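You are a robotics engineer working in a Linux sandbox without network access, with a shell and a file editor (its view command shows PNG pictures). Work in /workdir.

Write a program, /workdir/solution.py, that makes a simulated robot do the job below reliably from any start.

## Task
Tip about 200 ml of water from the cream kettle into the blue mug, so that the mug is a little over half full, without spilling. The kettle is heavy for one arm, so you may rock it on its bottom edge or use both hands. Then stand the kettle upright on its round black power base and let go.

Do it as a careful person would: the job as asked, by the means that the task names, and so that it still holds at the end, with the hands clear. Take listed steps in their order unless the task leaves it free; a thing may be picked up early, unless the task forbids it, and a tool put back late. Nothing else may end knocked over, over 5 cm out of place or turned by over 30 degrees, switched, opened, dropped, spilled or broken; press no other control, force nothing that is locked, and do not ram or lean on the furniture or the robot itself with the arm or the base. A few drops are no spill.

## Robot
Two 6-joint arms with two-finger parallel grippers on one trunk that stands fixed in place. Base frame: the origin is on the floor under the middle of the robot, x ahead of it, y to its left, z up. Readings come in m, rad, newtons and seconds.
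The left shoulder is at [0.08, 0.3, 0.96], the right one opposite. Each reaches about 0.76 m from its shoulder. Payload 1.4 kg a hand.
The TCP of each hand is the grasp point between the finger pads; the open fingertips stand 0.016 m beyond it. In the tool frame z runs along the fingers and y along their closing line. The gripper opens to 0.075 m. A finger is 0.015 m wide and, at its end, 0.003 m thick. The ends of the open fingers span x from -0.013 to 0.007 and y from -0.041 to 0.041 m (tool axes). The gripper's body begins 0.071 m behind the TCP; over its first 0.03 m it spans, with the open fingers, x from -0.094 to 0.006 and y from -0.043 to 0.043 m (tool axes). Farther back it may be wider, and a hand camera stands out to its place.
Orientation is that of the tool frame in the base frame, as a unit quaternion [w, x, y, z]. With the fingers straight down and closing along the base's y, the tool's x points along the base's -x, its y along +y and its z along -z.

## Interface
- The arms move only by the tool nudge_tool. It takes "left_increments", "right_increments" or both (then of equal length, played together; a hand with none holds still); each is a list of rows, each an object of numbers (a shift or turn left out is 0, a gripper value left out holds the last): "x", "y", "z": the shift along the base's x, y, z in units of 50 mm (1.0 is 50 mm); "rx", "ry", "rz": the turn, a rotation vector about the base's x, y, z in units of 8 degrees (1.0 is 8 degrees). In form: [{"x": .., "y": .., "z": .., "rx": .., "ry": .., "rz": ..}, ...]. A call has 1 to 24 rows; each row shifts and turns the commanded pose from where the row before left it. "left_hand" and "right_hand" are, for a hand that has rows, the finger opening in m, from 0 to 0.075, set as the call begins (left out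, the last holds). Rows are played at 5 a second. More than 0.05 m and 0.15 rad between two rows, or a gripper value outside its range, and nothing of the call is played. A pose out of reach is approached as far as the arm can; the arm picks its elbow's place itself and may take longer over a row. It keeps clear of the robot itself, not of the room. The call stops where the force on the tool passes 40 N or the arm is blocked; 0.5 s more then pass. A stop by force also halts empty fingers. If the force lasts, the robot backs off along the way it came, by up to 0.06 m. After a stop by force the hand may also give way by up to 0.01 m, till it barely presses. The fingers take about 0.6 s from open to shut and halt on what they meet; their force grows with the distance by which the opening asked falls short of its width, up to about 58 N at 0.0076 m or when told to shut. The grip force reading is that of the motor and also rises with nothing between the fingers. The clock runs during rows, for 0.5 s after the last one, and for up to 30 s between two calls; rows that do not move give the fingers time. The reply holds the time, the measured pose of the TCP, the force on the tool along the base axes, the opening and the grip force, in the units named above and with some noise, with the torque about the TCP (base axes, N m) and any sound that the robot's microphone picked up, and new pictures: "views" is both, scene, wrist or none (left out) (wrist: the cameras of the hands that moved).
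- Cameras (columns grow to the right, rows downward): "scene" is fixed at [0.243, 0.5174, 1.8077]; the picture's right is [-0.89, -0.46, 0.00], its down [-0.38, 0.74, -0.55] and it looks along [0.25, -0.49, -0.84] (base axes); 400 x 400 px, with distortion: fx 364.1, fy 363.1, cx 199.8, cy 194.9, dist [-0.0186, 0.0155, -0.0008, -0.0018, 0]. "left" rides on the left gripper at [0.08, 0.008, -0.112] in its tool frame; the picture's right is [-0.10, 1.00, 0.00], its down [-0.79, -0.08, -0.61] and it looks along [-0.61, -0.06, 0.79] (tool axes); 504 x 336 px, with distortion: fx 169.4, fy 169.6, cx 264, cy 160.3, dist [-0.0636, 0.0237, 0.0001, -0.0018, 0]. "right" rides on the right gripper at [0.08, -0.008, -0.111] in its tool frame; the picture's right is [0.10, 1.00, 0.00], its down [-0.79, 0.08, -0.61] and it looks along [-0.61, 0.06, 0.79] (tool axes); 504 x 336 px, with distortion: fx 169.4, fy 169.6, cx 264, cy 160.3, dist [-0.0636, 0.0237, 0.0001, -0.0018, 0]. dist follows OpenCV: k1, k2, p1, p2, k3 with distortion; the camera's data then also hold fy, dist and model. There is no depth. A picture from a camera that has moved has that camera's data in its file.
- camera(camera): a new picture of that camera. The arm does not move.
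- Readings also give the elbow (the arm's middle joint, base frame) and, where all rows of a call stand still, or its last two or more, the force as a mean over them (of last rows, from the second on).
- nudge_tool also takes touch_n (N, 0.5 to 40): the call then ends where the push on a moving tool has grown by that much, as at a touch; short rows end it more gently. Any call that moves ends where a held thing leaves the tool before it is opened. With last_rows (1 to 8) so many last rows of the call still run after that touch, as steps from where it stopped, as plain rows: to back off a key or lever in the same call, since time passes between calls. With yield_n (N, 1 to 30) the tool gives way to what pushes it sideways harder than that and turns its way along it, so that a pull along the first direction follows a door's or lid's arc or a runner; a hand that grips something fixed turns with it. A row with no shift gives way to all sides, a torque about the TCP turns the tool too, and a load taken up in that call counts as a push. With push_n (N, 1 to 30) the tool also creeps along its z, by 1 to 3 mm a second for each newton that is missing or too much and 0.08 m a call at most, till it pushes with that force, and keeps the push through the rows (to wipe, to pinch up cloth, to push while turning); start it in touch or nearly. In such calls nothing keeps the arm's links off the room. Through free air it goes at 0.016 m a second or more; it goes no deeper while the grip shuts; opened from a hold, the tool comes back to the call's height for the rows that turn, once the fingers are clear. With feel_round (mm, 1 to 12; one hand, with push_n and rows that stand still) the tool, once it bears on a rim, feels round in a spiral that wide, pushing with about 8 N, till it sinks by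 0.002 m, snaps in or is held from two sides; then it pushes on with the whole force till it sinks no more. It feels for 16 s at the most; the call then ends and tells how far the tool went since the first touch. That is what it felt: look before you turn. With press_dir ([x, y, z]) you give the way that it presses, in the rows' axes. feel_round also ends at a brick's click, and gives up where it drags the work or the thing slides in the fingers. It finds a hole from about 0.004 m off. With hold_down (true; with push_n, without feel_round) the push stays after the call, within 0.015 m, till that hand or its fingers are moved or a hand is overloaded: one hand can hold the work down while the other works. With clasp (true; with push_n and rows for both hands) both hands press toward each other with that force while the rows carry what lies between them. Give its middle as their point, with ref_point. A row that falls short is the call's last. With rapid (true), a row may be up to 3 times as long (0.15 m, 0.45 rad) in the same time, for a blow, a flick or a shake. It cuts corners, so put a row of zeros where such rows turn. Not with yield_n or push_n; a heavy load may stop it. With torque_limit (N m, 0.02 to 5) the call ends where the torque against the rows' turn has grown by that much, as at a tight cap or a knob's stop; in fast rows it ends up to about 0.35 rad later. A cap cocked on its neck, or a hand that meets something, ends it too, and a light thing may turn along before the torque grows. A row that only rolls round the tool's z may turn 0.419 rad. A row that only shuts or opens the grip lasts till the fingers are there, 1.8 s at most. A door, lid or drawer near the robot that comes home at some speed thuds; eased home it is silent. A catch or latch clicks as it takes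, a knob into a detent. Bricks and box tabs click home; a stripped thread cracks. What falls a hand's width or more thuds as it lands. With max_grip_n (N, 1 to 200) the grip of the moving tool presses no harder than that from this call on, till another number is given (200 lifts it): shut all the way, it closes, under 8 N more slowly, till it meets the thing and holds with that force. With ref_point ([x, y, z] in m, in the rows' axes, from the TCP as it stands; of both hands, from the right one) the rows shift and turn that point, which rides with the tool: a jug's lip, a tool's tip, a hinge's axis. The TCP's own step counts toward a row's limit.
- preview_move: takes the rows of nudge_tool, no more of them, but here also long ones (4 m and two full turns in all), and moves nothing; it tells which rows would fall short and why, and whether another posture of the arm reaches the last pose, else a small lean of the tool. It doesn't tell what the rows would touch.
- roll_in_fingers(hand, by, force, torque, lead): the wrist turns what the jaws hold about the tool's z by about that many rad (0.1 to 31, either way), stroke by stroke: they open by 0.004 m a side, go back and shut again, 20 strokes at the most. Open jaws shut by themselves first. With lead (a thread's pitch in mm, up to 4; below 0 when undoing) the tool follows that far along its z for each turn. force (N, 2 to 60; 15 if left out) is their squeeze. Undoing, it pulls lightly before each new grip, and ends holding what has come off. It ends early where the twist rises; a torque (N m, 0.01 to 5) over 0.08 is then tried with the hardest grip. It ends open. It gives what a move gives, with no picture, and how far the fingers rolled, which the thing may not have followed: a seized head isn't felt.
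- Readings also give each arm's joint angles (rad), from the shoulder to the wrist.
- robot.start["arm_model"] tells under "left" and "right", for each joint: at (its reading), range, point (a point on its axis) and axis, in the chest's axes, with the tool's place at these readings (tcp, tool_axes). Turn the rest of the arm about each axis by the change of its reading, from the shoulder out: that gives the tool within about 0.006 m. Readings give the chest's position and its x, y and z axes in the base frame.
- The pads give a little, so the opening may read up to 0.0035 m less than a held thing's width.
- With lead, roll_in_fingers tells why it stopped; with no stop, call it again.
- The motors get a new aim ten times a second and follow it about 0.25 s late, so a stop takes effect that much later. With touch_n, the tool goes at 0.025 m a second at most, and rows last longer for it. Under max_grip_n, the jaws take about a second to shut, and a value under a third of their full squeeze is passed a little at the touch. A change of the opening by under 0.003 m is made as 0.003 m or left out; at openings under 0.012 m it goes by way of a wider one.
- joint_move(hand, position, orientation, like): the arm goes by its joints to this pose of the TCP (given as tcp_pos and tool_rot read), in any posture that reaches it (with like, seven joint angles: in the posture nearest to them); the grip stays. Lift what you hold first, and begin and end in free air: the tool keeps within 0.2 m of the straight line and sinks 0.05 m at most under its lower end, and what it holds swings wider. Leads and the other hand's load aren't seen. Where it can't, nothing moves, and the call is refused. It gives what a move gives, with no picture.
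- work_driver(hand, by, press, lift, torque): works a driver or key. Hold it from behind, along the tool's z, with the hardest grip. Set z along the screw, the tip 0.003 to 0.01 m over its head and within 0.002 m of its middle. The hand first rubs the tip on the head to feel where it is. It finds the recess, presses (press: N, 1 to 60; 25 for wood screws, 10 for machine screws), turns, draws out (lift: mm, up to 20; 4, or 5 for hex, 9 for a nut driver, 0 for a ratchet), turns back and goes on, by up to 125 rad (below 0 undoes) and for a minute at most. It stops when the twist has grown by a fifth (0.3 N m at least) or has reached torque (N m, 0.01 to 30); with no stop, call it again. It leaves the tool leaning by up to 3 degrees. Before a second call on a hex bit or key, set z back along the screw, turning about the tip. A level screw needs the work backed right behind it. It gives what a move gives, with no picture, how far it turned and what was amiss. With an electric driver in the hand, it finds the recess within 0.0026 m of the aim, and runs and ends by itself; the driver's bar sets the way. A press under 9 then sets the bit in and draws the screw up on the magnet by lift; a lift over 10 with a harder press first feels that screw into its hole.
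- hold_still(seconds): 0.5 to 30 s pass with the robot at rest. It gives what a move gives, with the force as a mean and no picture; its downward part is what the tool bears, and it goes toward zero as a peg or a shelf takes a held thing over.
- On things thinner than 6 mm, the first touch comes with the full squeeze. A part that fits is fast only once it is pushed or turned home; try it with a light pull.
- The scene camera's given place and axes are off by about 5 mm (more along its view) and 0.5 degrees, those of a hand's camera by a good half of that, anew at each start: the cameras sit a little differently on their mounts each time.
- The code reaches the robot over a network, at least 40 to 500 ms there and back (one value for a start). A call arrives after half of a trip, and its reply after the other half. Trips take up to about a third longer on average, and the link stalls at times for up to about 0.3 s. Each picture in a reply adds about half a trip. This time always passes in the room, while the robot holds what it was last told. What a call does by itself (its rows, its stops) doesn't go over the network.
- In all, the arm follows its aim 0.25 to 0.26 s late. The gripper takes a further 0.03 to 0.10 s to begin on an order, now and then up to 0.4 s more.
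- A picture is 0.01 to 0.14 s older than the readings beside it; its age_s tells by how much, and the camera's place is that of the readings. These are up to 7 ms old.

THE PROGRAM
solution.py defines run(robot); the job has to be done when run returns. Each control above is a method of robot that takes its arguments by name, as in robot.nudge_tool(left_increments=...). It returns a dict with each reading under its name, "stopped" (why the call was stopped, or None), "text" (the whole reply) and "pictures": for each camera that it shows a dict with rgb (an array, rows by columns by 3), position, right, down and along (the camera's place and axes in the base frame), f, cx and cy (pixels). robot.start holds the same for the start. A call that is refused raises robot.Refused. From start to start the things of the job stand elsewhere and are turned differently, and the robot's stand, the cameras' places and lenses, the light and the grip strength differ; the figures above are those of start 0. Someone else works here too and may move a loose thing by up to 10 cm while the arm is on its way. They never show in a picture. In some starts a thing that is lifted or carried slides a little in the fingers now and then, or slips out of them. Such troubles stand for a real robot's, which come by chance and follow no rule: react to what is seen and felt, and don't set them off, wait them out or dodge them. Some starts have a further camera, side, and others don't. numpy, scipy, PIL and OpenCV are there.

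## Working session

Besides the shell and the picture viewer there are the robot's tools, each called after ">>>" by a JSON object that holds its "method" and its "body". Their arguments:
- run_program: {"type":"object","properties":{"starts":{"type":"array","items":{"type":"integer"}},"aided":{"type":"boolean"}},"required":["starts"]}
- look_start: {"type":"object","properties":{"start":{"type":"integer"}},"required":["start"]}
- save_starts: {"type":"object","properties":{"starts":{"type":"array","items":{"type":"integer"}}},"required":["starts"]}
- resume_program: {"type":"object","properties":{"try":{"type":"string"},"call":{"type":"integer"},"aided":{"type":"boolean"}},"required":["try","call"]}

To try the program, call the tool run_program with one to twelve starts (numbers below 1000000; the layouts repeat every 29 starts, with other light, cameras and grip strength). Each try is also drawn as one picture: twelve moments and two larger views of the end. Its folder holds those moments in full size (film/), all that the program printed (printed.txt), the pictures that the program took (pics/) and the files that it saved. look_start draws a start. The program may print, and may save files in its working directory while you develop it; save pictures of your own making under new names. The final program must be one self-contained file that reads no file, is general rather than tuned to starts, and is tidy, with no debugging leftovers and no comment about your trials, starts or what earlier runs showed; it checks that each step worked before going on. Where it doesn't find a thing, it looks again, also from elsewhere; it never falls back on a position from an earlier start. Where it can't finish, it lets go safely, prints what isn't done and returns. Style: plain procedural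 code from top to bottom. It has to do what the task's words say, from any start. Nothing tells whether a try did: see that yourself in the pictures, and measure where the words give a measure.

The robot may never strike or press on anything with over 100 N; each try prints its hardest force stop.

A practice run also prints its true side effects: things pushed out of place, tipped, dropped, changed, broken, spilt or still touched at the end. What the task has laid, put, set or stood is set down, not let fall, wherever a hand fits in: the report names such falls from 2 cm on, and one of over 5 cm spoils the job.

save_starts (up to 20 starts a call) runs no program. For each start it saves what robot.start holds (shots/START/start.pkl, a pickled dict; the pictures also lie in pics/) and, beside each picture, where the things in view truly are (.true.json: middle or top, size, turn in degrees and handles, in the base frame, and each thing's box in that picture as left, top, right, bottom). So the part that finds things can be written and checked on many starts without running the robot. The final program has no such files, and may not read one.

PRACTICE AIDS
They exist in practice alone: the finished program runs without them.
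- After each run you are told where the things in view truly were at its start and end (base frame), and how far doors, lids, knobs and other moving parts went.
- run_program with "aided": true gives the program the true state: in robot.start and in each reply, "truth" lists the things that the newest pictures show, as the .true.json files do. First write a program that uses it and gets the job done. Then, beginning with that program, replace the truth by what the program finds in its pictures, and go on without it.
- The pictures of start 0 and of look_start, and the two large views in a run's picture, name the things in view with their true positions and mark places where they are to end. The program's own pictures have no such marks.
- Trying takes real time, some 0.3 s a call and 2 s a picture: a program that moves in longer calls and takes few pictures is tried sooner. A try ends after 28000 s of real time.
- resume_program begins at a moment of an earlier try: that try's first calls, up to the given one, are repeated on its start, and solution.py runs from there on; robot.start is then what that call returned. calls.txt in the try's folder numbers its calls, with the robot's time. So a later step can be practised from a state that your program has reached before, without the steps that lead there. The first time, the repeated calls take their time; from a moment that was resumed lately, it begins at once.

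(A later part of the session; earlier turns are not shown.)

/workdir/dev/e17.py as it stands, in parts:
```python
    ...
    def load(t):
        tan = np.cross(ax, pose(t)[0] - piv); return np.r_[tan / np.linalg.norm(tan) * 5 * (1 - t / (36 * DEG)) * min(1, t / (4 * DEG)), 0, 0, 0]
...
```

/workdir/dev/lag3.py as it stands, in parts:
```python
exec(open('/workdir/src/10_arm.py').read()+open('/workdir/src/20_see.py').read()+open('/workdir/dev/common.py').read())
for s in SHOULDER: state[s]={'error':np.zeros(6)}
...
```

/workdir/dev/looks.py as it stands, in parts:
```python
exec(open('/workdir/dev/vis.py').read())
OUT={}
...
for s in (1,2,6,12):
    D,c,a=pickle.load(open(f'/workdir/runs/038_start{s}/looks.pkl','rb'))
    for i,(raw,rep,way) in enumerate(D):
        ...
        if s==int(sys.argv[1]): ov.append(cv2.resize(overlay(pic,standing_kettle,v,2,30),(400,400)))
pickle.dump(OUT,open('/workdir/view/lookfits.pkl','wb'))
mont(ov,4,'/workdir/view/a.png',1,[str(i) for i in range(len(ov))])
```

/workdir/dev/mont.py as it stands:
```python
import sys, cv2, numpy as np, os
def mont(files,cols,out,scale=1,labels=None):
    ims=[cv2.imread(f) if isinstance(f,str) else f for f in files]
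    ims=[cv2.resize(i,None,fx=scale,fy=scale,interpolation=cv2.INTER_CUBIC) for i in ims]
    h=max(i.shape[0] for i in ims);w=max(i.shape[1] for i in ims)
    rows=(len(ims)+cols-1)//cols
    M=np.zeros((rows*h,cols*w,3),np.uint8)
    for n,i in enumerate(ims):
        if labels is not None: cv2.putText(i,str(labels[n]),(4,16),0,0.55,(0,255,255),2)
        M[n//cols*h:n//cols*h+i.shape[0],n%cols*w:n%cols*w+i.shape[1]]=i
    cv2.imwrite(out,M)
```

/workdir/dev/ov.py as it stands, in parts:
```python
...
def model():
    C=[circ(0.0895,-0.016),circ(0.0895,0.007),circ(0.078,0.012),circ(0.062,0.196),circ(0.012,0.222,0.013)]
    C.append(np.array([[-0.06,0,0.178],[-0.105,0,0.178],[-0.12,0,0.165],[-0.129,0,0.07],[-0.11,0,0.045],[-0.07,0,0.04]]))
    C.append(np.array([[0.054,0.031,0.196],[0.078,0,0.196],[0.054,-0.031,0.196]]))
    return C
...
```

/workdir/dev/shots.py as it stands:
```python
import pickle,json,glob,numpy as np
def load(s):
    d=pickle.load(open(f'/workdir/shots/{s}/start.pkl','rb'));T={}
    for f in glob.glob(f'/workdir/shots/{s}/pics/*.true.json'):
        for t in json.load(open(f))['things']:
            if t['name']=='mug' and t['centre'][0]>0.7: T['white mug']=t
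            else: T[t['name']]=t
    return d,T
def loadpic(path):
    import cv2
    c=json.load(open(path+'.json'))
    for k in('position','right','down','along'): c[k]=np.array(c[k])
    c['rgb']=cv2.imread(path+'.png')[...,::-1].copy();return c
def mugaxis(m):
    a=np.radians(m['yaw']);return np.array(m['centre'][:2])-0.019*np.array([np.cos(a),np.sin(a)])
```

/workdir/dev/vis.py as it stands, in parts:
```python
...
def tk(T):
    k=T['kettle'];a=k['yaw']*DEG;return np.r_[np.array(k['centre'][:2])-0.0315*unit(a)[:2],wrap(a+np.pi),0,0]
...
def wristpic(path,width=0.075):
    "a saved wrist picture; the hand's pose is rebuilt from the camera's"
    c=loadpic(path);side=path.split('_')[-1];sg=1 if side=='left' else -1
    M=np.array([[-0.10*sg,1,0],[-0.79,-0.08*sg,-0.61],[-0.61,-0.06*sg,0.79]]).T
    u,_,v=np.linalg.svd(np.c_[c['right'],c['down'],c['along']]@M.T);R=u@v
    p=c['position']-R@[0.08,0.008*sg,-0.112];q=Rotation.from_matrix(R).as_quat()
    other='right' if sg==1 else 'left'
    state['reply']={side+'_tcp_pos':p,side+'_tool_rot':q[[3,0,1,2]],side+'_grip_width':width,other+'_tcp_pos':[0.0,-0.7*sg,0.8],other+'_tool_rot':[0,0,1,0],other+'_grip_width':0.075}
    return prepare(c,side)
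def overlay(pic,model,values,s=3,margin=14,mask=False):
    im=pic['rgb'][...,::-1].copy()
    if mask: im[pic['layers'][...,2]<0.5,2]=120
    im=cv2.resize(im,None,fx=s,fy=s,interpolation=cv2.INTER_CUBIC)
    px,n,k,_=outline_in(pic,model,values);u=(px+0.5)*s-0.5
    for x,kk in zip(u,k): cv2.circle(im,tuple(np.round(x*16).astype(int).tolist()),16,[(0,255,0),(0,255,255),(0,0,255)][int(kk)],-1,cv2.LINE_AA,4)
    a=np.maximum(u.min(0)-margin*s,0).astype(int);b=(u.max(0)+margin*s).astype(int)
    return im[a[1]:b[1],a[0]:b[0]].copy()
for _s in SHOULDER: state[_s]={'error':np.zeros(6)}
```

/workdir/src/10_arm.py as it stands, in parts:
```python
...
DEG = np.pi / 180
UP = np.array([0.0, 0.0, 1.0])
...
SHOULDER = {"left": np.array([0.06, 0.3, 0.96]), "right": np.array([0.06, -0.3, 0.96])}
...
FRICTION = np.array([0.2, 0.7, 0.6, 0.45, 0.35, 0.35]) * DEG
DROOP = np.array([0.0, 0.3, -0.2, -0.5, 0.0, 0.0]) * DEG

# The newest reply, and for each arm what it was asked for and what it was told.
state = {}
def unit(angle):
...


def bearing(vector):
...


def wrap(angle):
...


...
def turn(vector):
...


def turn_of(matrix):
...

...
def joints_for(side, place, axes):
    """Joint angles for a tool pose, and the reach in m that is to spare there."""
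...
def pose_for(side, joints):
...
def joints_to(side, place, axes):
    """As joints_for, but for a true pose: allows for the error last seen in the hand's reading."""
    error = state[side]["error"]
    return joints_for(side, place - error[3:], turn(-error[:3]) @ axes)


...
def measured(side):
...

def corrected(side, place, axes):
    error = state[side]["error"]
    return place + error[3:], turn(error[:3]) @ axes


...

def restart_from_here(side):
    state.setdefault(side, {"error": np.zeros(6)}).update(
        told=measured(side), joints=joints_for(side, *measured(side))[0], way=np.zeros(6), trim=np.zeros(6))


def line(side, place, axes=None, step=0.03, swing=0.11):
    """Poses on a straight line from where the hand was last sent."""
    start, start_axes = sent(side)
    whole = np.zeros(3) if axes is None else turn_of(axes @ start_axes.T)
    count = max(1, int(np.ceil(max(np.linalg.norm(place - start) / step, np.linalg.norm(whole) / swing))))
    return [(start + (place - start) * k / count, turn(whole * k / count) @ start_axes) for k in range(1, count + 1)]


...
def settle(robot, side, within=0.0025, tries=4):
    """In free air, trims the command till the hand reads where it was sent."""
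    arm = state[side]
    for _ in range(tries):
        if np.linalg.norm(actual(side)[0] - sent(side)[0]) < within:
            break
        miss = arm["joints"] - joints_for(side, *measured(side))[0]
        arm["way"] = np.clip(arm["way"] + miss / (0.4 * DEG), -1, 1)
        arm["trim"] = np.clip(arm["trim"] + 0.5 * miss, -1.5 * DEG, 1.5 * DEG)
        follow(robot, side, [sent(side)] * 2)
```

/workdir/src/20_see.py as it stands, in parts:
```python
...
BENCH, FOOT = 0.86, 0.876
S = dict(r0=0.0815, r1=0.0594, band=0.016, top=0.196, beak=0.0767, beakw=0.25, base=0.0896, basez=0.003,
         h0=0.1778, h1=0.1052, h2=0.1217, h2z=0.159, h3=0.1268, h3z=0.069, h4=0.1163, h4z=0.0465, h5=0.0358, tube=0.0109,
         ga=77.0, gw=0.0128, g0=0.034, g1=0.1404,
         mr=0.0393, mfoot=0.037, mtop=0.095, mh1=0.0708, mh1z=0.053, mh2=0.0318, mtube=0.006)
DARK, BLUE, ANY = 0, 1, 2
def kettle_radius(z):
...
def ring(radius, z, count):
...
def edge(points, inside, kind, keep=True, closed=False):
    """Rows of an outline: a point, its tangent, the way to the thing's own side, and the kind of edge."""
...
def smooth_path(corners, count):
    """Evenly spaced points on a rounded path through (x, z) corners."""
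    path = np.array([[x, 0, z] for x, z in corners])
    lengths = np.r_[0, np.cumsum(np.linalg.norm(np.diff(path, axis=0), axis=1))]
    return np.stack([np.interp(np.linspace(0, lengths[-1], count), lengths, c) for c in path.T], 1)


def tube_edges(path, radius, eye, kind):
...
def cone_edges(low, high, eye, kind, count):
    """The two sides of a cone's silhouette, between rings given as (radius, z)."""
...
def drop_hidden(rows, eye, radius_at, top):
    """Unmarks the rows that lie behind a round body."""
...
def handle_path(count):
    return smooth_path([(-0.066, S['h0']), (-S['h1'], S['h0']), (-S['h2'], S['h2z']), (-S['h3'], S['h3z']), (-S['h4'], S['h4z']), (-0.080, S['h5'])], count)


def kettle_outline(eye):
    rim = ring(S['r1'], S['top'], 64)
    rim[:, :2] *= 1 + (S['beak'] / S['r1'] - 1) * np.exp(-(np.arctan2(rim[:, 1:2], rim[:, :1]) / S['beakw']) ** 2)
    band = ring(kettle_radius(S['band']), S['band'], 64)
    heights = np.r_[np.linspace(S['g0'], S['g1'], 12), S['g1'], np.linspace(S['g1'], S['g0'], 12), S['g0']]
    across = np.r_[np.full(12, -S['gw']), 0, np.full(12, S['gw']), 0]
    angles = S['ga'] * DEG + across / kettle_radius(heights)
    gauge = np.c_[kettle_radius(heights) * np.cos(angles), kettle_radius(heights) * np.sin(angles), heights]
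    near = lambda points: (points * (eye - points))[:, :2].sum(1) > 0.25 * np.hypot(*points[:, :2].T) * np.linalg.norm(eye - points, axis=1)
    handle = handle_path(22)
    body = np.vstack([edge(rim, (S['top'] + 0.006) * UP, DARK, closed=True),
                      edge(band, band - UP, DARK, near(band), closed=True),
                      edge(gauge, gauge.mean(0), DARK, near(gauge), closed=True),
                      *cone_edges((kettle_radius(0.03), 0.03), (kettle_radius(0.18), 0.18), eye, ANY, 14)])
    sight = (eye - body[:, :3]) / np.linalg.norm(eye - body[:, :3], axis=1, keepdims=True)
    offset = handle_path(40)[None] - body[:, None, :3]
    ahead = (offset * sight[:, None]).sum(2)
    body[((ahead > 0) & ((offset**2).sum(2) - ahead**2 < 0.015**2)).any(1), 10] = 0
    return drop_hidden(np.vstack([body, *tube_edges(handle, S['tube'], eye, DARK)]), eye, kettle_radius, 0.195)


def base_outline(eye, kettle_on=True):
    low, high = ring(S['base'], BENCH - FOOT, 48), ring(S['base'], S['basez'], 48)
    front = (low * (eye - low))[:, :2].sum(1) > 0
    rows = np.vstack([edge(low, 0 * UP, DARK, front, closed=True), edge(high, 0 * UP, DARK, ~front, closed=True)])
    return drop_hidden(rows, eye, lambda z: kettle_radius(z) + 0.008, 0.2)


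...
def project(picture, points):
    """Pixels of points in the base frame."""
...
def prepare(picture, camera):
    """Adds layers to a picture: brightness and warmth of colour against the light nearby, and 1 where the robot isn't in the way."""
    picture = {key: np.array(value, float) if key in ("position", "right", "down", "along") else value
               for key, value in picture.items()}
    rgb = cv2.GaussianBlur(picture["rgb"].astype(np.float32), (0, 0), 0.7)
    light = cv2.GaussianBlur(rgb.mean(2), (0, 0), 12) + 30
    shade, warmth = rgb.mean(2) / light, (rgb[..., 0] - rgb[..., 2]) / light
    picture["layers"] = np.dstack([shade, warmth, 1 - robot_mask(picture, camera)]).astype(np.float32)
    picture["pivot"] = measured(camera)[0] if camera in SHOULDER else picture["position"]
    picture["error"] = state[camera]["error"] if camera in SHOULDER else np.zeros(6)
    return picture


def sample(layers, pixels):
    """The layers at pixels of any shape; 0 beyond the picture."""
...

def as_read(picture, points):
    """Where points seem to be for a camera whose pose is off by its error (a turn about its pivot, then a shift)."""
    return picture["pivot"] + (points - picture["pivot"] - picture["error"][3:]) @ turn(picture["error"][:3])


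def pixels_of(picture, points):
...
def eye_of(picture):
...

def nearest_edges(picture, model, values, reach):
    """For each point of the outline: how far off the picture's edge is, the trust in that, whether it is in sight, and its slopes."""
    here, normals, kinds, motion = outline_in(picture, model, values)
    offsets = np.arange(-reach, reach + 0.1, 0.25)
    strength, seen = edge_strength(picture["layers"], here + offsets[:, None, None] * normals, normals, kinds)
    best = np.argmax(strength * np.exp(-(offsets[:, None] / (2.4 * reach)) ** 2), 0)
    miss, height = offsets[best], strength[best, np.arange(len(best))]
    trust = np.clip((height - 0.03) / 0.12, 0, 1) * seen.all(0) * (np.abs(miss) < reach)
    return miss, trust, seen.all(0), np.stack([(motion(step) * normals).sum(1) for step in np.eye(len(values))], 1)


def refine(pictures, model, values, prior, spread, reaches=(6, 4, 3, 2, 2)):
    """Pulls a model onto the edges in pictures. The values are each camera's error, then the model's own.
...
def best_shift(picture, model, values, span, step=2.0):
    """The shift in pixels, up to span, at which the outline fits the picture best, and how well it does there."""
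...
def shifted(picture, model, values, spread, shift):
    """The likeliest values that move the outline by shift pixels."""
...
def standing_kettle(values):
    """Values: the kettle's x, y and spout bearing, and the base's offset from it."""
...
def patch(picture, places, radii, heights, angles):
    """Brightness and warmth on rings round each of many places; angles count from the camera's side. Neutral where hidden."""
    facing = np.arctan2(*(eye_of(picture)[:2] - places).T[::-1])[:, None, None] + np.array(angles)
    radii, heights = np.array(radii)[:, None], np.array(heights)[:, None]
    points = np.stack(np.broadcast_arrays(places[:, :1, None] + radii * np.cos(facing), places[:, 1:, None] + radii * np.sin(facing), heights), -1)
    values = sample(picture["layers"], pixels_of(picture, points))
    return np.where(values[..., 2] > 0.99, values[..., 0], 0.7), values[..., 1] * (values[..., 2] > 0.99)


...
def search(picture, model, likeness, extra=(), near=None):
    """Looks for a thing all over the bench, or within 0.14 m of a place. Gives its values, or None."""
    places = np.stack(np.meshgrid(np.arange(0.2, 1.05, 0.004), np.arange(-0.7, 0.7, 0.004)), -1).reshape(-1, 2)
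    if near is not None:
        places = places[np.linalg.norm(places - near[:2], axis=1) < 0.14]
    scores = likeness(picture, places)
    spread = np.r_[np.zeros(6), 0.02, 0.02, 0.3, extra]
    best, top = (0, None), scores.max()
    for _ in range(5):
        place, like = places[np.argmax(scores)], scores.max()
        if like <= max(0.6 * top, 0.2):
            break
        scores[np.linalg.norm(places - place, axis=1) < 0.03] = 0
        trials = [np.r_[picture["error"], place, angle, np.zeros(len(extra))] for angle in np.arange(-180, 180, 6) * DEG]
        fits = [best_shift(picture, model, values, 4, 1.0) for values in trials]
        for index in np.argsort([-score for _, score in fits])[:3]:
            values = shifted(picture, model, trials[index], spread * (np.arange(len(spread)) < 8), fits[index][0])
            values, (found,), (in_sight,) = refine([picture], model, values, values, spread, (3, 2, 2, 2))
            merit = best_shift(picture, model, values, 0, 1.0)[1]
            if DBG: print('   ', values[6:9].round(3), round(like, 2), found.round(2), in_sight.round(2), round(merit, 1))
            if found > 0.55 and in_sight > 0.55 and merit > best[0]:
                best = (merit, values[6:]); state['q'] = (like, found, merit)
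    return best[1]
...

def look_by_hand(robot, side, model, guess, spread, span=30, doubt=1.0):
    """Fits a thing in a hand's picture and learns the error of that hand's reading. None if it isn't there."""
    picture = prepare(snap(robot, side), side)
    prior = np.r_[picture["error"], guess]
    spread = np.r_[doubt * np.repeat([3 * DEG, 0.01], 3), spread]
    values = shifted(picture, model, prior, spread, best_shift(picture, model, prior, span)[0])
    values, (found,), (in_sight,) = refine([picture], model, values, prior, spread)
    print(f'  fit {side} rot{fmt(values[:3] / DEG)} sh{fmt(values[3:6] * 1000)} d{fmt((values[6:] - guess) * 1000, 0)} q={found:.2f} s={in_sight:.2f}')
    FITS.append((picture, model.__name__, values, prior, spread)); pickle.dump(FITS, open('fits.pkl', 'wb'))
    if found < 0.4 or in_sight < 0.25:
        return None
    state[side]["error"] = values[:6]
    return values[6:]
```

View /workdir/view/a.png

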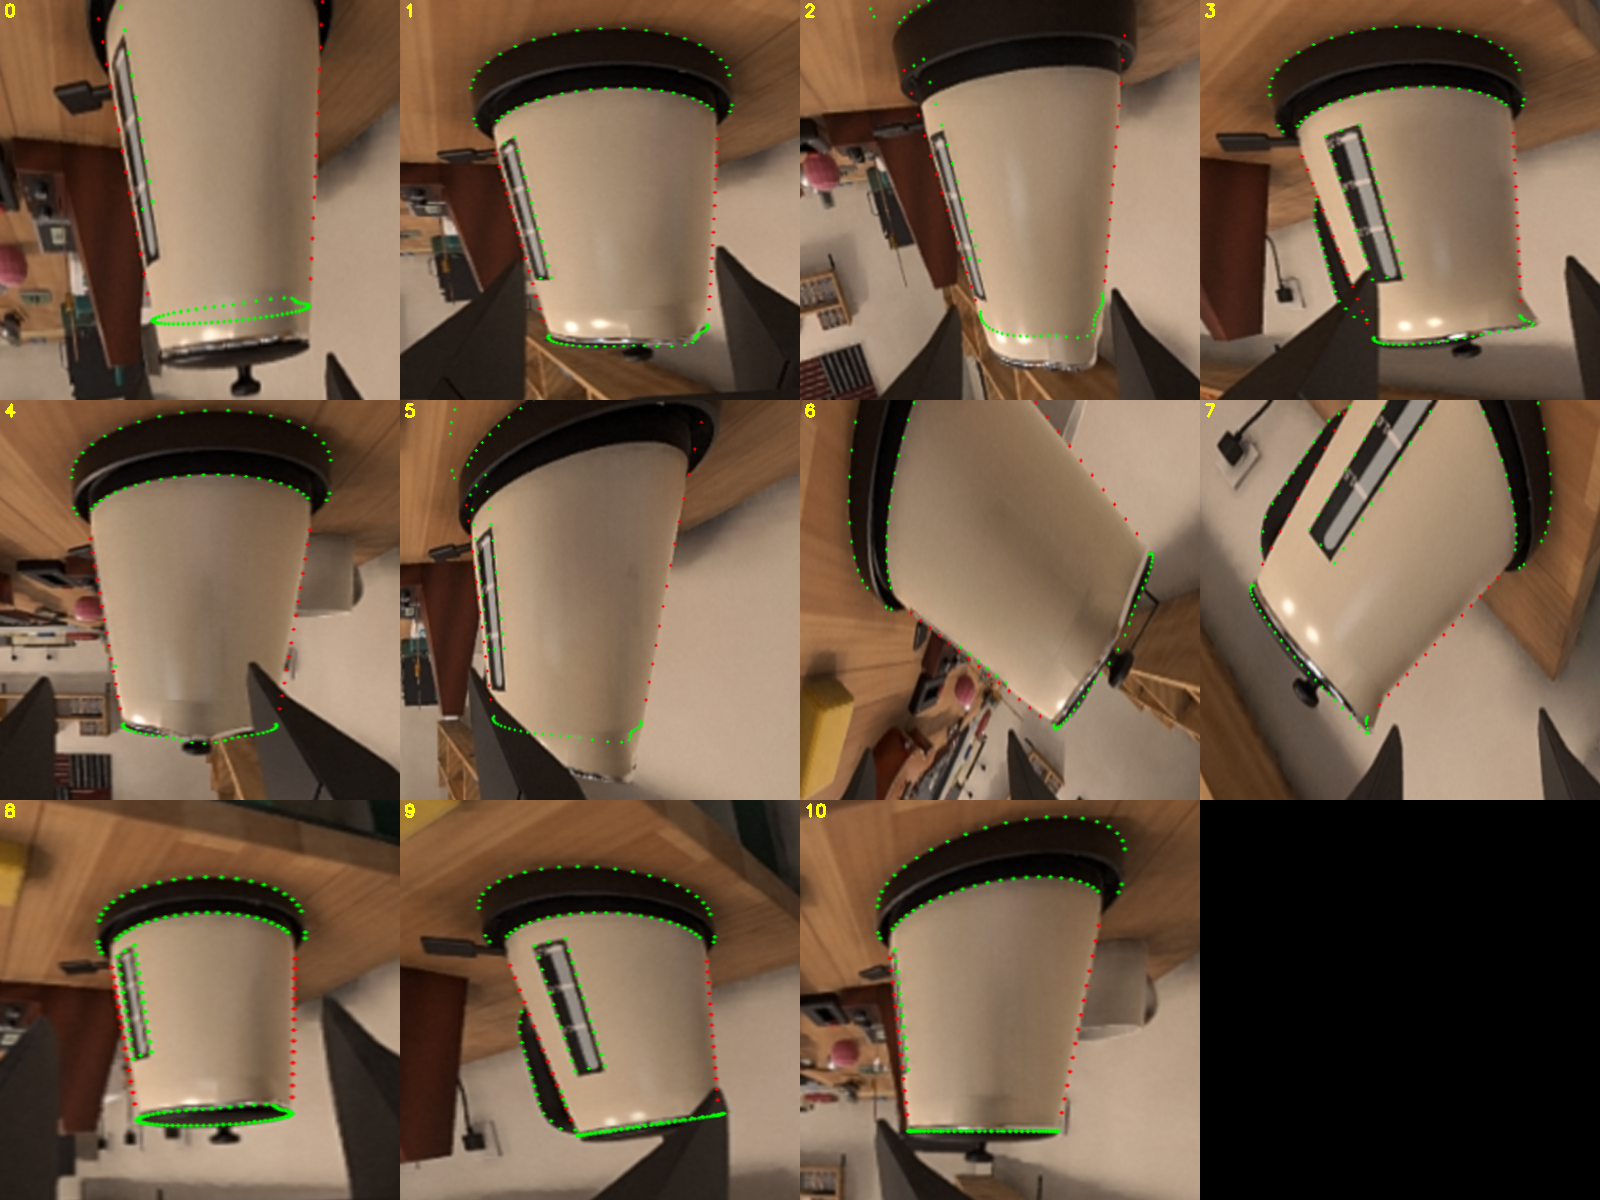

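```bash
cd /workdir && cat > dev/looks2.py <<'E'
exec(open('/workdir/dev/vis.py').read())
F=pickle.load(open('/workdir/view/lookfits.pkl','rb'))
def levers(side,joints):
    place,axes=pose_for(side,joints)
    nearby=[pose_for(side,joints+1e-5*s) for s in np.eye(6)]
    return np.array([np.r_[turn_of(a@axes.T),p-place] for p,a in nearby]).T/1e-5
def skew(v): return np.array([[0,-v[2],v[1]],[v[2],0,-v[0]],[-v[1],v[0],0]])
DATA={}
for s in (1,2,6,12):
    D,c,a=pickle.load(open(f'/workdir/runs/038_start{s}/looks.pkl','rb'))
    for i,(raw,rep,way) in enumerate(D):
        v,q,j,_=F[s,i]
        if i in (0,2,5): continue
        state['reply']=rep; pic=prepare(raw,'left')
        miss,trust,seen,sl=nearest_edges(pic,standing_kettle,v,2)
        w=trust/(1+(miss/0.6)**2); A=sl[:,:6]; H=A.T@(w[:,None]*A)/w.sum(); b=np.linalg.solve(H,A.T@(w*miss)/w.sum())
        p,R=measured('left'); cam=pic['position']
        J=levers('left',j)
        M=np.block([[R,np.zeros((3,3))],[-skew(p-cam)@R,R]])
        tq=J[3:].T@UP*1.0+J[:3].T@np.cross(R@[-0.02,0,-0.1],UP)  # torque of a 1 N hand
        DATA[s,i]=dict(v=v[:6]+b,H=H,J=J,M=M,tq=tq,way=way,p=p,knob=c+[0,0,0.215],j=j)
pickle.dump(DATA,open('/workdir/view/lookdata.pkl','wb'))
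def fit(kind):
    starts=(1,2,6,12); n=15; G=18
    rows=[];N=n*4+G;HH=np.zeros((N,N));g=np.zeros(N);As={}
    for (s,i),d in DATA.items():
        A=np.zeros((6,N));k=starts.index(s)*n
        A[:,k:k+6]=d['J'];A[:,k+6:k+12]=d['M'];A[3:,k+12:k+15]=np.eye(3)
        A[:,-18:-12]=d['J']*(-d['tq']); A[:,-12:-6]=d['J']*(-np.tanh(d['tq']*50)); A[:,-6:]=d['J']*(-d['way'])
        As[s,i]=A;HH+=A.T@d['H']@A/0.3**2;g+=A.T@d['H']@d['v']/0.3**2
    pr=np.r_[np.tile(np.r_[[3*DEG]*6,[0.4*DEG]*3,[0.003]*3,[0.001]*3],4),[1e-9+('f' in kind)*0.3]*6,[1e-9+('b' in kind)*2*DEG]*6,[1e-9+('w' in kind)*1*DEG]*6]
    x=np.linalg.solve(HH+np.diag(pr**-2.0),g)
    res={k:DATA[k]['v']-As[k]@x for k in DATA}
    px=[np.sqrt(r@DATA[k]['H']@r) for k,r in res.items()]
    print(kind,'px rms',np.sqrt(np.mean(np.square(px))).round(2),'flex',x[-18:-12].round(3),'back',(x[-12:-6]/DEG).round(1),'way',(x[-6:]/DEG).round(2))
    for t,s in enumerate(starts): print('  ',s,(x[t*n:t*n+6]/DEG).round(1),(x[t*n+6:t*n+9]/DEG).round(1),(x[t*n+9:t*n+15]*1000).round(0))
    return res,px
for k in ('','f','b','w','fbw'): res,px=fit(k)
for (k,r),p in zip(res.items(),px):
    d=DATA[k]
    if k[0] in (1,6): print(k,(r[:3]/DEG).round(1),((r[3:]+np.cross(r[:3],d['knob']-d['p']))*1000).round(0),round(p,2))
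E
python dev/looks2.py
```

```text
 px rms 1.22 flex [-0.  0.  0.  0. -0.  0.] back [-0.  0. -0.  0. -0.  0.] way [ 0.  0. -0.  0.  0. -0.]
   1 [ 1.2  2.2 -1.3  5.5 -1.4  0.7] [ 0.1 -0.4 -0.1] [ 2.  3.  7.  7. -1.  1.]
   2 [ 0.1  2.1 -1.4  4.8  0.9 -1. ] [ 0.3 -0.7 -0.1] [-2.  3. 10.  6. -1.  1.]
   6 [-0.5  1.2 -1.1  2.2  1.7  2.4] [ 0.1 -0.7 -0. ] [ 0.  2. -1.  1. -0.  1.]
   12 [ 0.2  0.3  0.1  0.3 -0.5 -1. ] [-0.  -1.1 -0. ] [ 5.  1. -1.  1.  0.  0.]
f px rms 0.88 flex [-0.    -0.026  0.131  0.071  0.046  0.439] back [-0.  0. -0.  0. -0.  0.] way [ 0.  0. -0.  0.  0.  0.]
   1 [ 1.1  3.1 -5.   5.8 -1.3  0.8] [ 0.1  0.3 -0.1] [-0.  3.  9.  4. -1.  1.]
   2 [ 0.1  2.9 -5.   5.1  0.9 -1. ] [ 0.2  0.1 -0.1] [-4.  3. 13.  3. -0.  0.]
   6 [-0.5  1.4 -3.8  1.8  1.7  2.5] [ 0.1  0.1 -0. ] [-0.  2.  2. -1.  1.  0.]
   12 [ 0.2  1.  -3.4  0.5 -0.4 -1. ] [-0.  -0.3 -0.1] [ 3.  1.  2. -2.  1. -0.]
b px rms 1.06 flex [-0. -0.  0.  0.  0.  0.] back [-0.   1.4 -1.   2.1 -0.5  1.7] way [ 0.  0. -0.  0.  0. -0.]
   1 [ 1.1  1.7 -1.2  3.2 -1.3  0.8] [ 0.1  0.2 -0.1] [-1.  3.  5.  5. -1.  1.]
   2 [ 0.1  1.6 -1.2  2.4  0.9 -1. ] [ 0.3 -0.1 -0.1] [-5.  3.  8.  4. -1.  0.]
   6 [-0.5  0.2 -0.3 -0.5  1.7  2.5] [ 0.1  0.  -0. ] [-1.  2. -3. -0.  0.  0.]
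   12 [ 0.2 -0.4  0.4 -2.1 -0.4 -0.9] [ 0.  -0.4 -0.1] [ 2.  1. -3. -1.  1. -0.]
w px rms 0.85 flex [-0.  0.  0.  0. -0.  0.] back [-0.  0. -0.  0. -0.  0.] way [0.11 0.39 0.48 0.51 0.11 0.18]
   1 [ 1.   2.9 -2.7  6.1 -1.2  0.8] [-0.   0.3 -0.1] [-1.  3.  7.  4. -1.  1.]
   2 [ 0.   2.8 -2.8  5.5  1.  -0.9] [ 0.1  0.  -0.1] [-5.  2. 10.  3. -0.  0.]
   6 [-0.6  1.2 -1.3  2.   1.9  2.6] [-0. -0.  0.] [-1.  1. -0. -1.  1.  0.]
   12 [ 0.1  0.9 -1.3  1.1 -0.4 -1. ] [-0.1 -0.3 -0. ] [ 2.  1. -1. -2.  1. -0.]
fbw px rms 0.73 flex [-0.    -0.022  0.083  0.025  0.019  0.034] back [-0.   1.8 -2.8  2.4 -0.1  1. ] way [ 0.13  0.06 -0.09 -0.04  0.08  0.11]
   1 [ 1.   2.  -2.3  3.9 -1.1  0.9] [-0.   0.4 -0.1] [-1.  3.  6.  3. -1.  0.]
   2 [-0.   1.9 -2.4  3.2  1.1 -0.9] [ 0.1  0.2 -0.1] [-5.  3. 10.  2. -0.  0.]
   6 [-0.7  0.2 -0.8 -0.3  1.9  2.7] [ 0.   0.2 -0. ] [-1.  2. -1. -2.  1.  0.]
   12 [ 0.1 -0.1 -0.8 -1.3 -0.3 -0.9] [-0.1 -0.2 -0.1] [ 2.  1. -2. -3.  1. -1.]
(1, 1) [ 0.4  0.7 -0.2] [ 0. -1. -0.] 0.33
(1, 3) [ 0.2 -0.3 -0.9] [-2. -0.  2.] 0.72
(1, 4) [0.6 0.5 1.1] [ 3. -3. -0.] 0.91
(1, 6) [-0.6 -0.9 -1.4] [-1.  1. -1.] 1.04
(1, 7) [-0.3 -0.3 -0.2] [-2.  0. -1.] 0.69
(1, 8) [0.3 2.4 0.3] [ 6. -0. -2.] 0.51
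(1, 9) [-0.2 -0.2 -1. ] [-3.  1.  2.] 0.52
(1, 10) [-0.1 -0.1 -4.8] [ 1.  1. -0.] 0.45
(6, 1) [-0.5 -0.3 -0.4] [ 2.  0. -1.] 0.52
(6, 3) [0.1 0.1 0. ] [ 2. -1. -1.] 0.56
(6, 4) [ 0.   0.5 -0.2] [ 2. -2. -3.] 0.86
(6, 6) [ 1.8  1.7 -0.8] [-0. -1.  2.] 1.76
(6, 7) [ 0.1 -3.3  0.7] [-3.  2.  1.] 1.05
(6, 8) [0.5 3.4 0.7] [ 9. -2. -2.] 0.69
(6, 9) [ 0.4 -0.7  0.6] [-2. -0.  0.] 0.34
(6, 10) [-1.4 -0.3  0.4] [-5.  6.  2.] 0.7
```

```bash
cd /workdir && cat > dev/t1.py <<'E'
exec(open('/workdir/dev/vis.py').read())
F=pickle.load(open('/workdir/view/lookfits.pkl','rb'))
ims=[]
for s,i in ((1,8),(12,0),(12,1),(12,9),(6,7),(12,6)):
    D,c,a=pickle.load(open(f'/workdir/runs/038_start{s}/looks.pkl','rb'))
    raw,rep,way=D[i]; state['reply']=rep; pic=prepare(raw,'left'); pic['error']=F[s,i][0][:6]
    e=eye_of(pic); t=np.cross(UP,c-e); t/=np.linalg.norm(t)
    X,Z=np.meshgrid(np.arange(-0.09,0.09,0.00025),np.arange(0.24,0.16,-0.00025))
    P=c+X[...,None]*t+Z[...,None]*UP
    im=sample(raw['rgb'].astype(np.float32),pixels_of(pic,P)); im=(255*(im/255)**0.7).astype(np.uint8)[...,::-1].copy()
    for z in (0.19,0.2,0.21,0.22): cv2.line(im,(0,int((0.24-z)/0.00025)),(30,int((0.24-z)/0.00025)),(0,255,0),1)
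    cv2.line(im,(360,0),(360,30),(0,255,0),1)
    ims.append(im); print(s,i,'eye',(e-c).round(3),'spout lateral',(unit(a+np.pi)@t).round(2))
mont(ims,2,'/workdir/view/a.png',1,['']*6)
E
python dev/t1.py
```

```text
1 8 eye [-0.4    0.133  0.254] spout lateral 0.45
12 0 eye [-0.284  0.098  0.198] spout lateral 0.44
12 1 eye [-0.271  0.115  0.146] spout lateral 0.37
12 9 eye [-0.43  -0.024  0.206] spout lateral 0.75
6 7 eye [-0.306 -0.025  0.144] spout lateral 1.0
12 6 eye [-0.237  0.19   0.168] spout lateral 0.11
```

View /workdir/view/a.png

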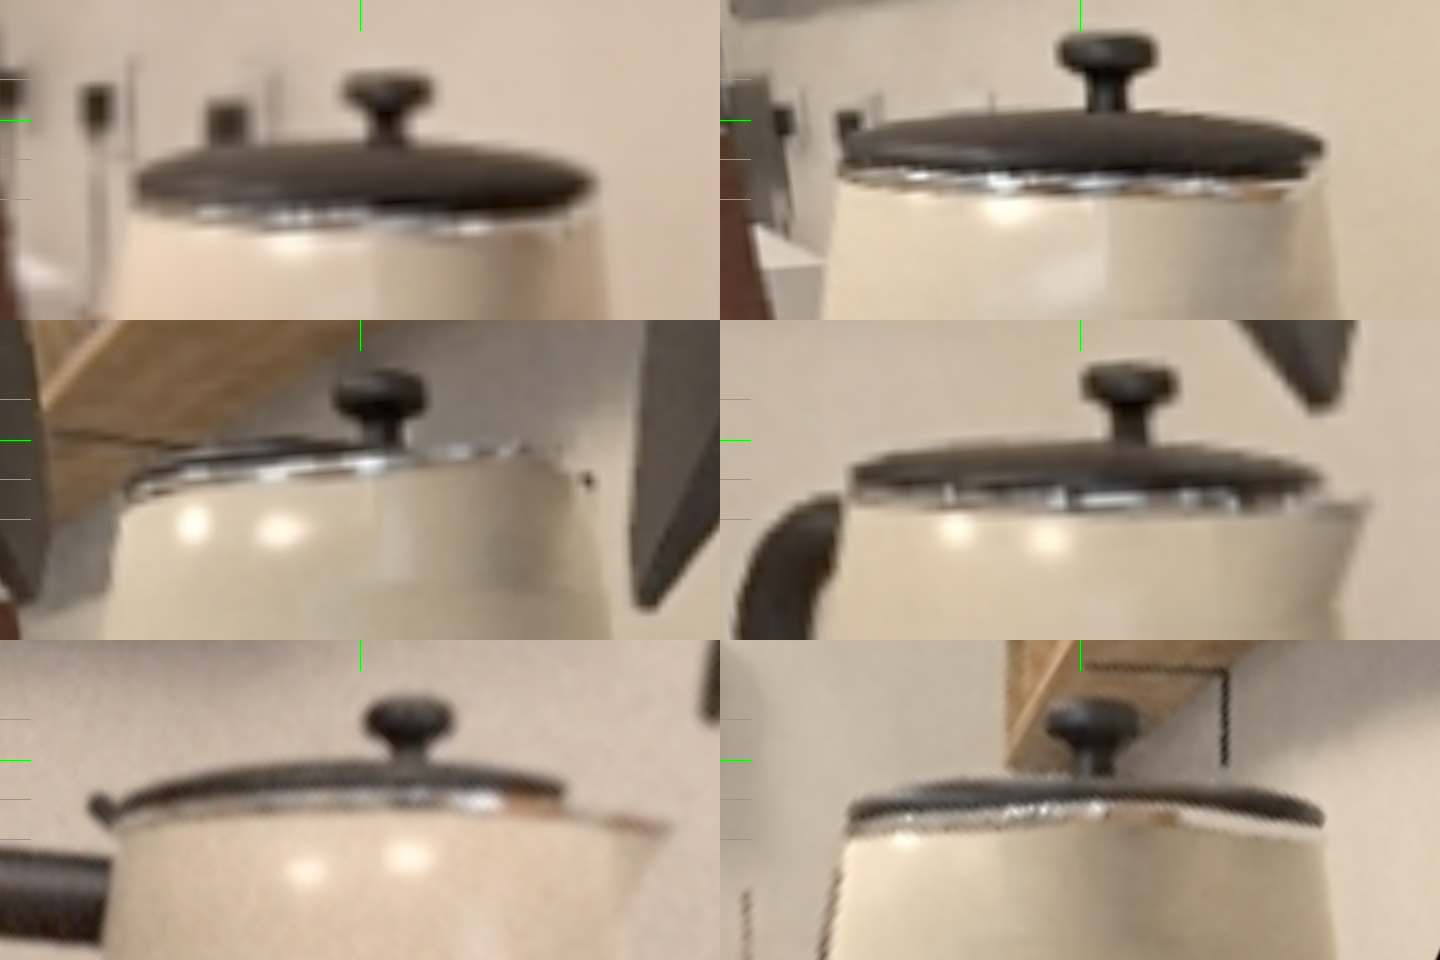

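```bash
cd /workdir && cp -r src view/src_old && python - <<'E'
import re
s=open('src/10_arm.py').read()
s=s.replace('''    """As joints_for, but for a true pose: allows for the error last seen in the hand's reading."""
    error = state[side]["error"]
    return joints_for(side, place - error[3:], turn(-error[:3]) @ axes)
''','''    """As joints_for, but as the joints will read: allows for the error last seen in their readings."""
    joints, spare = joints_for(side, place, axes)
    return joints - state[side]["error"], spare
''')
a=s.index('def corrected'); b=s.index('def line(')
s=s[:a]+'''def read_joints(side):
    return joints_for(side, *measured(side))[0]


def actual(side):
    return pose_for(side, read_joints(side) + state[side]["error"])


def sent(side):
    return pose_for(side, state[side]["joints"] + state[side]["error"])


def restart_from_here(side, hanging=True):
    """Takes up the arm's command anew from its readings. An arm that hangs free is a little short of its command."""
    arm, joints = state[side], read_joints(side)
    arm.update(joints=joints, trim=np.zeros(6), told=pose_for(side, joints + hanging * (DROOP + FRICTION * arm["way"])))


'''+s[b:]
s=s.replace("            restart_from_here(side)\n","            restart_from_here(side, hanging=False)\n")
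s=s.replace('miss = arm["joints"] - joints_for(side, *measured(side))[0]','miss = arm["joints"] - read_joints(side)')
s=s.replace("# The newest reply, and for each arm what it was asked for and what it was told.","# The newest reply, each camera's error, what each arm was told, and what is known of the things.")
open('src/10_arm.py','w').write(s)

s=open('src/20_see.py').read()
a=s.index('def kettle_outline'); b=s.index('def base_outline')
s=s[:a]+'''def dome_edge(centre, radius, half_height, eye, count):
    """The silhouette of a flattened dark ball."""
    scale = np.array([radius, radius, half_height])
    sight = (eye - centre) / scale
    across = unit(bearing(sight) + np.pi / 2)
    circle = ring(np.sqrt(1 - 1 / (sight @ sight)), 0, count)[:, :2] @ [across, np.cross(sight, across) / np.linalg.norm(sight)]
    return edge(centre + (sight / (sight @ sight) + circle) * scale, centre, DARK, closed=True)


def kettle_outline(eye):
    band = ring(kettle_radius(S['band']), S['band'], 64)
    heights = np.r_[np.linspace(S['g0'], S['g1'], 12), S['g1'], np.linspace(S['g1'], S['g0'], 12), S['g0']]
    across = np.r_[np.full(12, -S['gw']), 0, np.full(12, S['gw']), 0]
    angles = S['ga'] + across / kettle_radius(heights)
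    gauge = np.c_[kettle_radius(heights) * np.cos(angles), kettle_radius(heights) * np.sin(angles), heights]
    beak = smooth_path([(S['bx'], -S['by'], S['top']), (S['beak'], 0, S['top']), (S['bx'], S['by'], S['top'])], 10)
    lid = dome_edge(np.array([S['lx'], 0, S['lz']]), S['lr'], S['lh'], eye, 56)
    knob = dome_edge(np.array([S['kx'], 0, S['kz']]), S['kr'], S['kh'], eye, 16)
    behind = knob[:, :3] + (knob[:, :3] - eye) * (knob[:, 2:3] - 0.2) / np.maximum(eye[2] - knob[:, 2:3], 1e-3)
    knob[:, 10] = np.hypot(behind[:, 0], behind[:, 1]) > 0.064

    def near(points):
        return (points * (eye - points))[:, :2].sum(1) > 0.25 * np.hypot(*points[:, :2].T) * np.linalg.norm(eye - points, axis=1)

    body = np.vstack([lid, knob, edge(beak, S['top'] * UP, ANY), edge(band, band - UP, DARK, near(band), closed=True),
                      edge(gauge, gauge.mean(0), DARK, near(gauge), closed=True),
                      *cone_edges((kettle_radius(0.03), 0.03), (kettle_radius(0.18), 0.18), eye, ANY, 14)])
    sight = (eye - body[:, :3]) / np.linalg.norm(eye - body[:, :3], axis=1, keepdims=True)
    offset = handle_path(40)[None] - body[:, None, :3]
    ahead = (offset * sight[:, None]).sum(2)
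    body[((ahead > 0) & ((offset**2).sum(2) - ahead**2 < 0.015**2)).any(1), 10] = 0
    return drop_hidden(np.vstack([body, *tube_edges(handle_path(22), S['tube'], eye, DARK)]), eye, kettle_radius, 0.198)


'''+s[b:]
s=s.replace('''    """Evenly spaced points on a rounded path through (x, z) corners."""
    path = np.array([[x, 0, z] for x, z in corners])
''','''    """Evenly spaced points on a path through corners."""
    path = np.array(corners)
''')
s=s.replace("[(-0.066, S['h0']), (-S['h1'], S['h0']), (-S['h2'], S['h2z']), (-S['h3'], S['h3z']), (-S['h4'], S['h4z']), (-0.080, S['h5'])]","[(-0.066, 0, S['h0']), (-S['h1'], 0, S['h0']), (-S['h2'], 0, S['h2z']), (-S['h3'], 0, S['h3z']), (-S['h4'], 0, S['h4z']), (-0.080, 0, S['h5'])]")
s=s.replace("beakw=0.25,","bx=0.056, by=0.022, lx=-0.002, lz=0.199, lr=0.057, lh=0.006, kx=0.014, kz=0.219, kr=0.012, kh=0.0055,").replace("ga=77.0","ga=1.344")
s=s.replace('''    picture["pivot"] = measured(camera)[0] if camera in SHOULDER else picture["position"]
    picture["error"] = state[camera]["error"] if camera in SHOULDER else np.zeros(6)
''','''    picture["camera"], picture["joints"] = camera, read_joints(camera) if camera in SHOULDER else None
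''')
a=s.index('def as_read'); b=s.index('def nearest_edges')
s=s[:a]+'''def true_camera(picture, error=None):
    """The picture with its camera where it truly is. A hand's error lies in its joints; a fixed camera's is a turn and a shift."""
    camera = picture["camera"]
    error = state[camera]["error"] if error is None else error
    if camera in SHOULDER:
        (read, read_axes), (place, axes) = (pose_for(camera, picture["joints"] + extra) for extra in (0, error))
        spin = axes @ read_axes.T
        position = place + spin @ (picture["position"] - read)
    else:
        spin, position = turn(error[:3]), picture["position"] + error[3:]
    return {**picture, "position": position, **{way: spin @ picture[way] for way in ("right", "down", "along")}}


def outline_in(picture, model, values):
    """A model's visible outline: its pixels, normals and kinds, and how the pixels move with each value.

    The values are the camera's error followed by those of the model."""
    eye = true_camera(picture, values[:6])["position"]
    parts = [outline((eye - origin) @ axes) for outline, origin, axes in model(values[6:])]
    parts = [rows[rows[:, 10] > 0] for rows in parts]

    def pixels(values, nudge=None):
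        points = [origin + (rows[:, :3] + (0 if nudge is None else 0.001 * rows[:, nudge:nudge + 3])) @ axes.T
                  for rows, (_, origin, axes) in zip(parts, model(values[6:]))]
        return project(true_camera(picture, values[:6]), np.vstack(points))

    here = pixels(values)
    along, inward = pixels(values, 3) - here, pixels(values, 6) - here
    normals = along[:, ::-1] * [1, -1] / (np.linalg.norm(along, axis=1, keepdims=True) + 1e-9)
    normals *= np.sign((normals * inward).sum(1, keepdims=True))
    return here, normals, np.vstack(parts)[:, 9], lambda step: (pixels(values + 1e-4 * step) - here) / 1e-4


'''+s[b:]
s=s.replace('''    facing = np.arctan2(*(eye_of(picture)[:2] - places).T[::-1])''','''    picture = true_camera(picture)
    facing = np.arctan2(*(picture["position"][:2] - places).T[::-1])''').replace('pixels_of(picture, points))\n    return np.where','project(picture, points))\n    return np.where')
s=s.replace('np.r_[picture["error"], place, angle','np.r_[state[picture["camera"]]["error"], place, angle')
s=s[:s.index('def look_by_hand')].rstrip()+'\n'
open('src/20_see.py','w').write(s)
s=open('dev/vis.py').read()
s=s.replace("for _s in SHOULDER: state[_s]={'error':np.zeros(6)}","for _s in ('left','right','scene','side'): state[_s]={'error':np.zeros(6)}")
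open('dev/vis.py','w').write(s)
E
cat > dev/cal2.py <<'E'
exec(open('/workdir/dev/vis.py').read())
HS=np.array([1,1.5,1.5,3,2,2])*DEG
INIT={1:[1,2.9,-2.7,6.1,-1.2,.8],2:[0,2.8,-2.8,5.5,1,-.9],6:[-.6,1.2,-1.3,2,1.9,2.6],12:[.1,.9,-1.3,1.1,-.4,-1]}
V=[]
for s in (1,2,6,12):
    D,c,a=pickle.load(open(f'/workdir/runs/038_start{s}/looks.pkl','rb'))
    for i,(raw,rep,way) in enumerate(D):
        state['reply']=rep; pic=prepare(raw,'left')
        prior=np.r_[np.array(INIT[s])*DEG,c[:2],wrap(a+np.pi),0,0]; spread=np.r_[HS*0.6,0.004,0.004,0,0.002,0.002]
        V.append([pic,prior.copy(),prior,spread,(s,i)])
for s in range(0,40,2):
    d,T=load(s); state['reply']=d; pic=prepare(d['pictures']['scene'],'scene')
    prior=np.r_[np.zeros(6),tk(T)]; spread=np.r_[[0.5*DEG]*3,[0.005]*3,0,0,0,0.002,0.002]
    V.append([pic,shifted(pic,standing_kettle,prior,spread,best_shift(pic,standing_kettle,prior,8,1.0)[0]),prior,spread,(s,'scene')])
keys=[k for k in S if not k.startswith('m')]
def pts(pic,v,masks=None):
    cam=true_camera(pic,v[:6]); P=[];M=[]
    for n,(o,org,ax) in enumerate(standing_kettle(v[6:])):
        r=o((cam['position']-org)@ax); m=r[:,10]>0 if masks is None else masks[n]; M.append(m); P.append(org+r[m,:3]@ax.T)
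    return project(cam,np.vstack(P)),M
S0=dict(S)
for it in range(5):
    H=np.diag([0.004**-2 if k!='ga' else 0.05**-2 for k in keys]); g=H@np.array([S0[k]-S[k] for k in keys]); Q=[]
    for rec in V:
        pic,v,prior,spread,tag=rec
        v,q,_=refine([pic],standing_kettle,v,prior,spread,(6,4,3,2) if it==0 and pic['camera']=='left' else (3,2)); rec[1]=v; Q.append(q[0])
        miss,trust,seen,sl=nearest_edges(pic,standing_kettle,v,3 if it<2 else 2); n=outline_in(pic,standing_kettle,v)[1]
        p0,M=pts(pic,v); B=[]
        for k in keys:
            S[k]+=1e-4; B.append(((pts(pic,v,M)[0]-p0)*n).sum(1)/1e-4); S[k]-=1e-4
        B=np.array(B).T; free=spread>0; A=sl[:,free]; w=trust/(1+(miss/1.0)**2)/1.5**2
        Haa=A.T@(w[:,None]*A)+np.diag(spread[free]**-2.); ga=A.T@(w*miss)+(prior-v)[free]/spread[free]**2; Hab=A.T@(w[:,None]*B)
        H+=B.T@(w[:,None]*B)-Hab.T@np.linalg.solve(Haa,Hab); g+=B.T@(w*miss)-Hab.T@np.linalg.solve(Haa,ga)
    d=np.linalg.solve(H,g)
    for k,x in zip(keys,d): S[k]+=x
    print(it,np.mean(Q[:44]).round(3),np.min(Q[:44]).round(2),np.mean(Q[44:]).round(3),np.abs(d).max().round(4))
print({k:round(float(S[k]),4) for k in keys})
for pic,v,prior,spread,tag in V[:11]+V[22:33]: print(tag,(v[:6]/DEG).round(1),((v-prior)[6:8]*1000).round(0))
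mont([cv2.resize(overlay(r[0],standing_kettle,r[1],2,30),(400,400)) for r in V[:11]+[V[50]]],4,'/workdir/view/a.png',1,[str(i) for i in range(12)])
E
time python dev/cal2.py
```

```text
0 0.794 0.48 0.711 0.0121
1 0.809 0.48 0.768 0.0027
2 0.806 0.47 0.776 0.0008
3 0.805 0.47 0.779 0.0009
4 0.804 0.46 0.779 0.0009
{'r0': 0.0815, 'r1': 0.0595, 'band': 0.016, 'top': 0.1959, 'beak': 0.0795, 'bx': 0.0564, 'by': 0.0236, 'lx': -0.0004, 'lz': 0.1973, 'lr': 0.0592, 'lh': 0.0095, 'kx': 0.013, 'kz': 0.2202, 'kr': 0.0113, 'kh': 0.0061, 'base': 0.0894, 'basez': 0.0045, 'h0': 0.1783, 'h1': 0.1052, 'h2': 0.1219, 'h2z': 0.1598, 'h3': 0.1268, 'h3z': 0.0692, 'h4': 0.1165, 'h4z': 0.0467, 'h5': 0.0355, 'tube': 0.0108, 'ga': 1.3584, 'gw': 0.0125, 'g0': 0.0341, 'g1': 0.1374}
(1, 0) [ 1.3  3.3 -2.8  5.6 -0.9  0.8] [-3. -0.]
(1, 1) [ 1.3  3.6 -2.8  5.3 -0.9  0.8] [-4.  0.]
(1, 2) [ 1.2  2.7 -2.4  6.3 -0.8  0.1] [ 3. -1.]
(1, 3) [ 1.5  3.3 -2.9  5.2 -1.4  1.8] [-4. -2.]
(1, 4) [ 0.8  3.6 -3.   4.8 -0.9 -0.1] [-6.  2.]
(1, 5) [ 1.4  3.7 -2.8  5.2 -1.   0.9] [-5. -1.]
(1, 6) [ 1.1  3.9 -3.1  5.1 -1.2  0.3] [-6.  1.]
(1, 7) [ 1.3  3.8 -2.8  5.7 -1.7  1.1] [-5. -1.]
(1, 8) [ 1.3  3.5 -2.6  5.3 -0.8  0.4] [-2. -0.]
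(1, 9) [ 1.4  3.3 -2.7  5.3 -1.   1.5] [-4. -2.]
(1, 10) [ 0.9  3.8 -2.7  4.6 -1.3  0.5] [-4.  2.]
(6, 0) [-0.5  1.  -1.4  2.4  2.   2.5] [-0.  0.]
(6, 1) [-0.5  1.1 -1.3  2.2  2.2  2.2] [ 0. -0.]
(6, 2) [-0.5  1.3 -1.2  2.1  2.   2.5] [-0. -0.]
(6, 3) [-0.5  1.1 -1.4  2.1  2.   2.7] [-1.  0.]
(6, 4) [-0.6  1.  -1.5  2.3  2.   2.1] [-0.  1.]
(6, 5) [-0.4  1.1 -1.3  2.3  2.   2.5] [-0. -1.]
(6, 6) [-0.6  1.1 -1.2  2.3  1.8  2.6] [ 1. -0.]
(6, 7) [-0.6  1.1 -1.3  2.3  2.2  2.4] [1. 0.]
(6, 8) [-0.5  1.  -1.4  2.1  2.2  2.1] [0. 0.]
(6, 9) [-0.6  1.2 -1.4  2.1  2.1  2.4] [0. 1.]
(6, 10) [-0.5  0.9 -1.4  2.1  1.7  1.9] [1. 0.]
real	0m32.989s
user	0m32.589s
sys	0m0.368s
```

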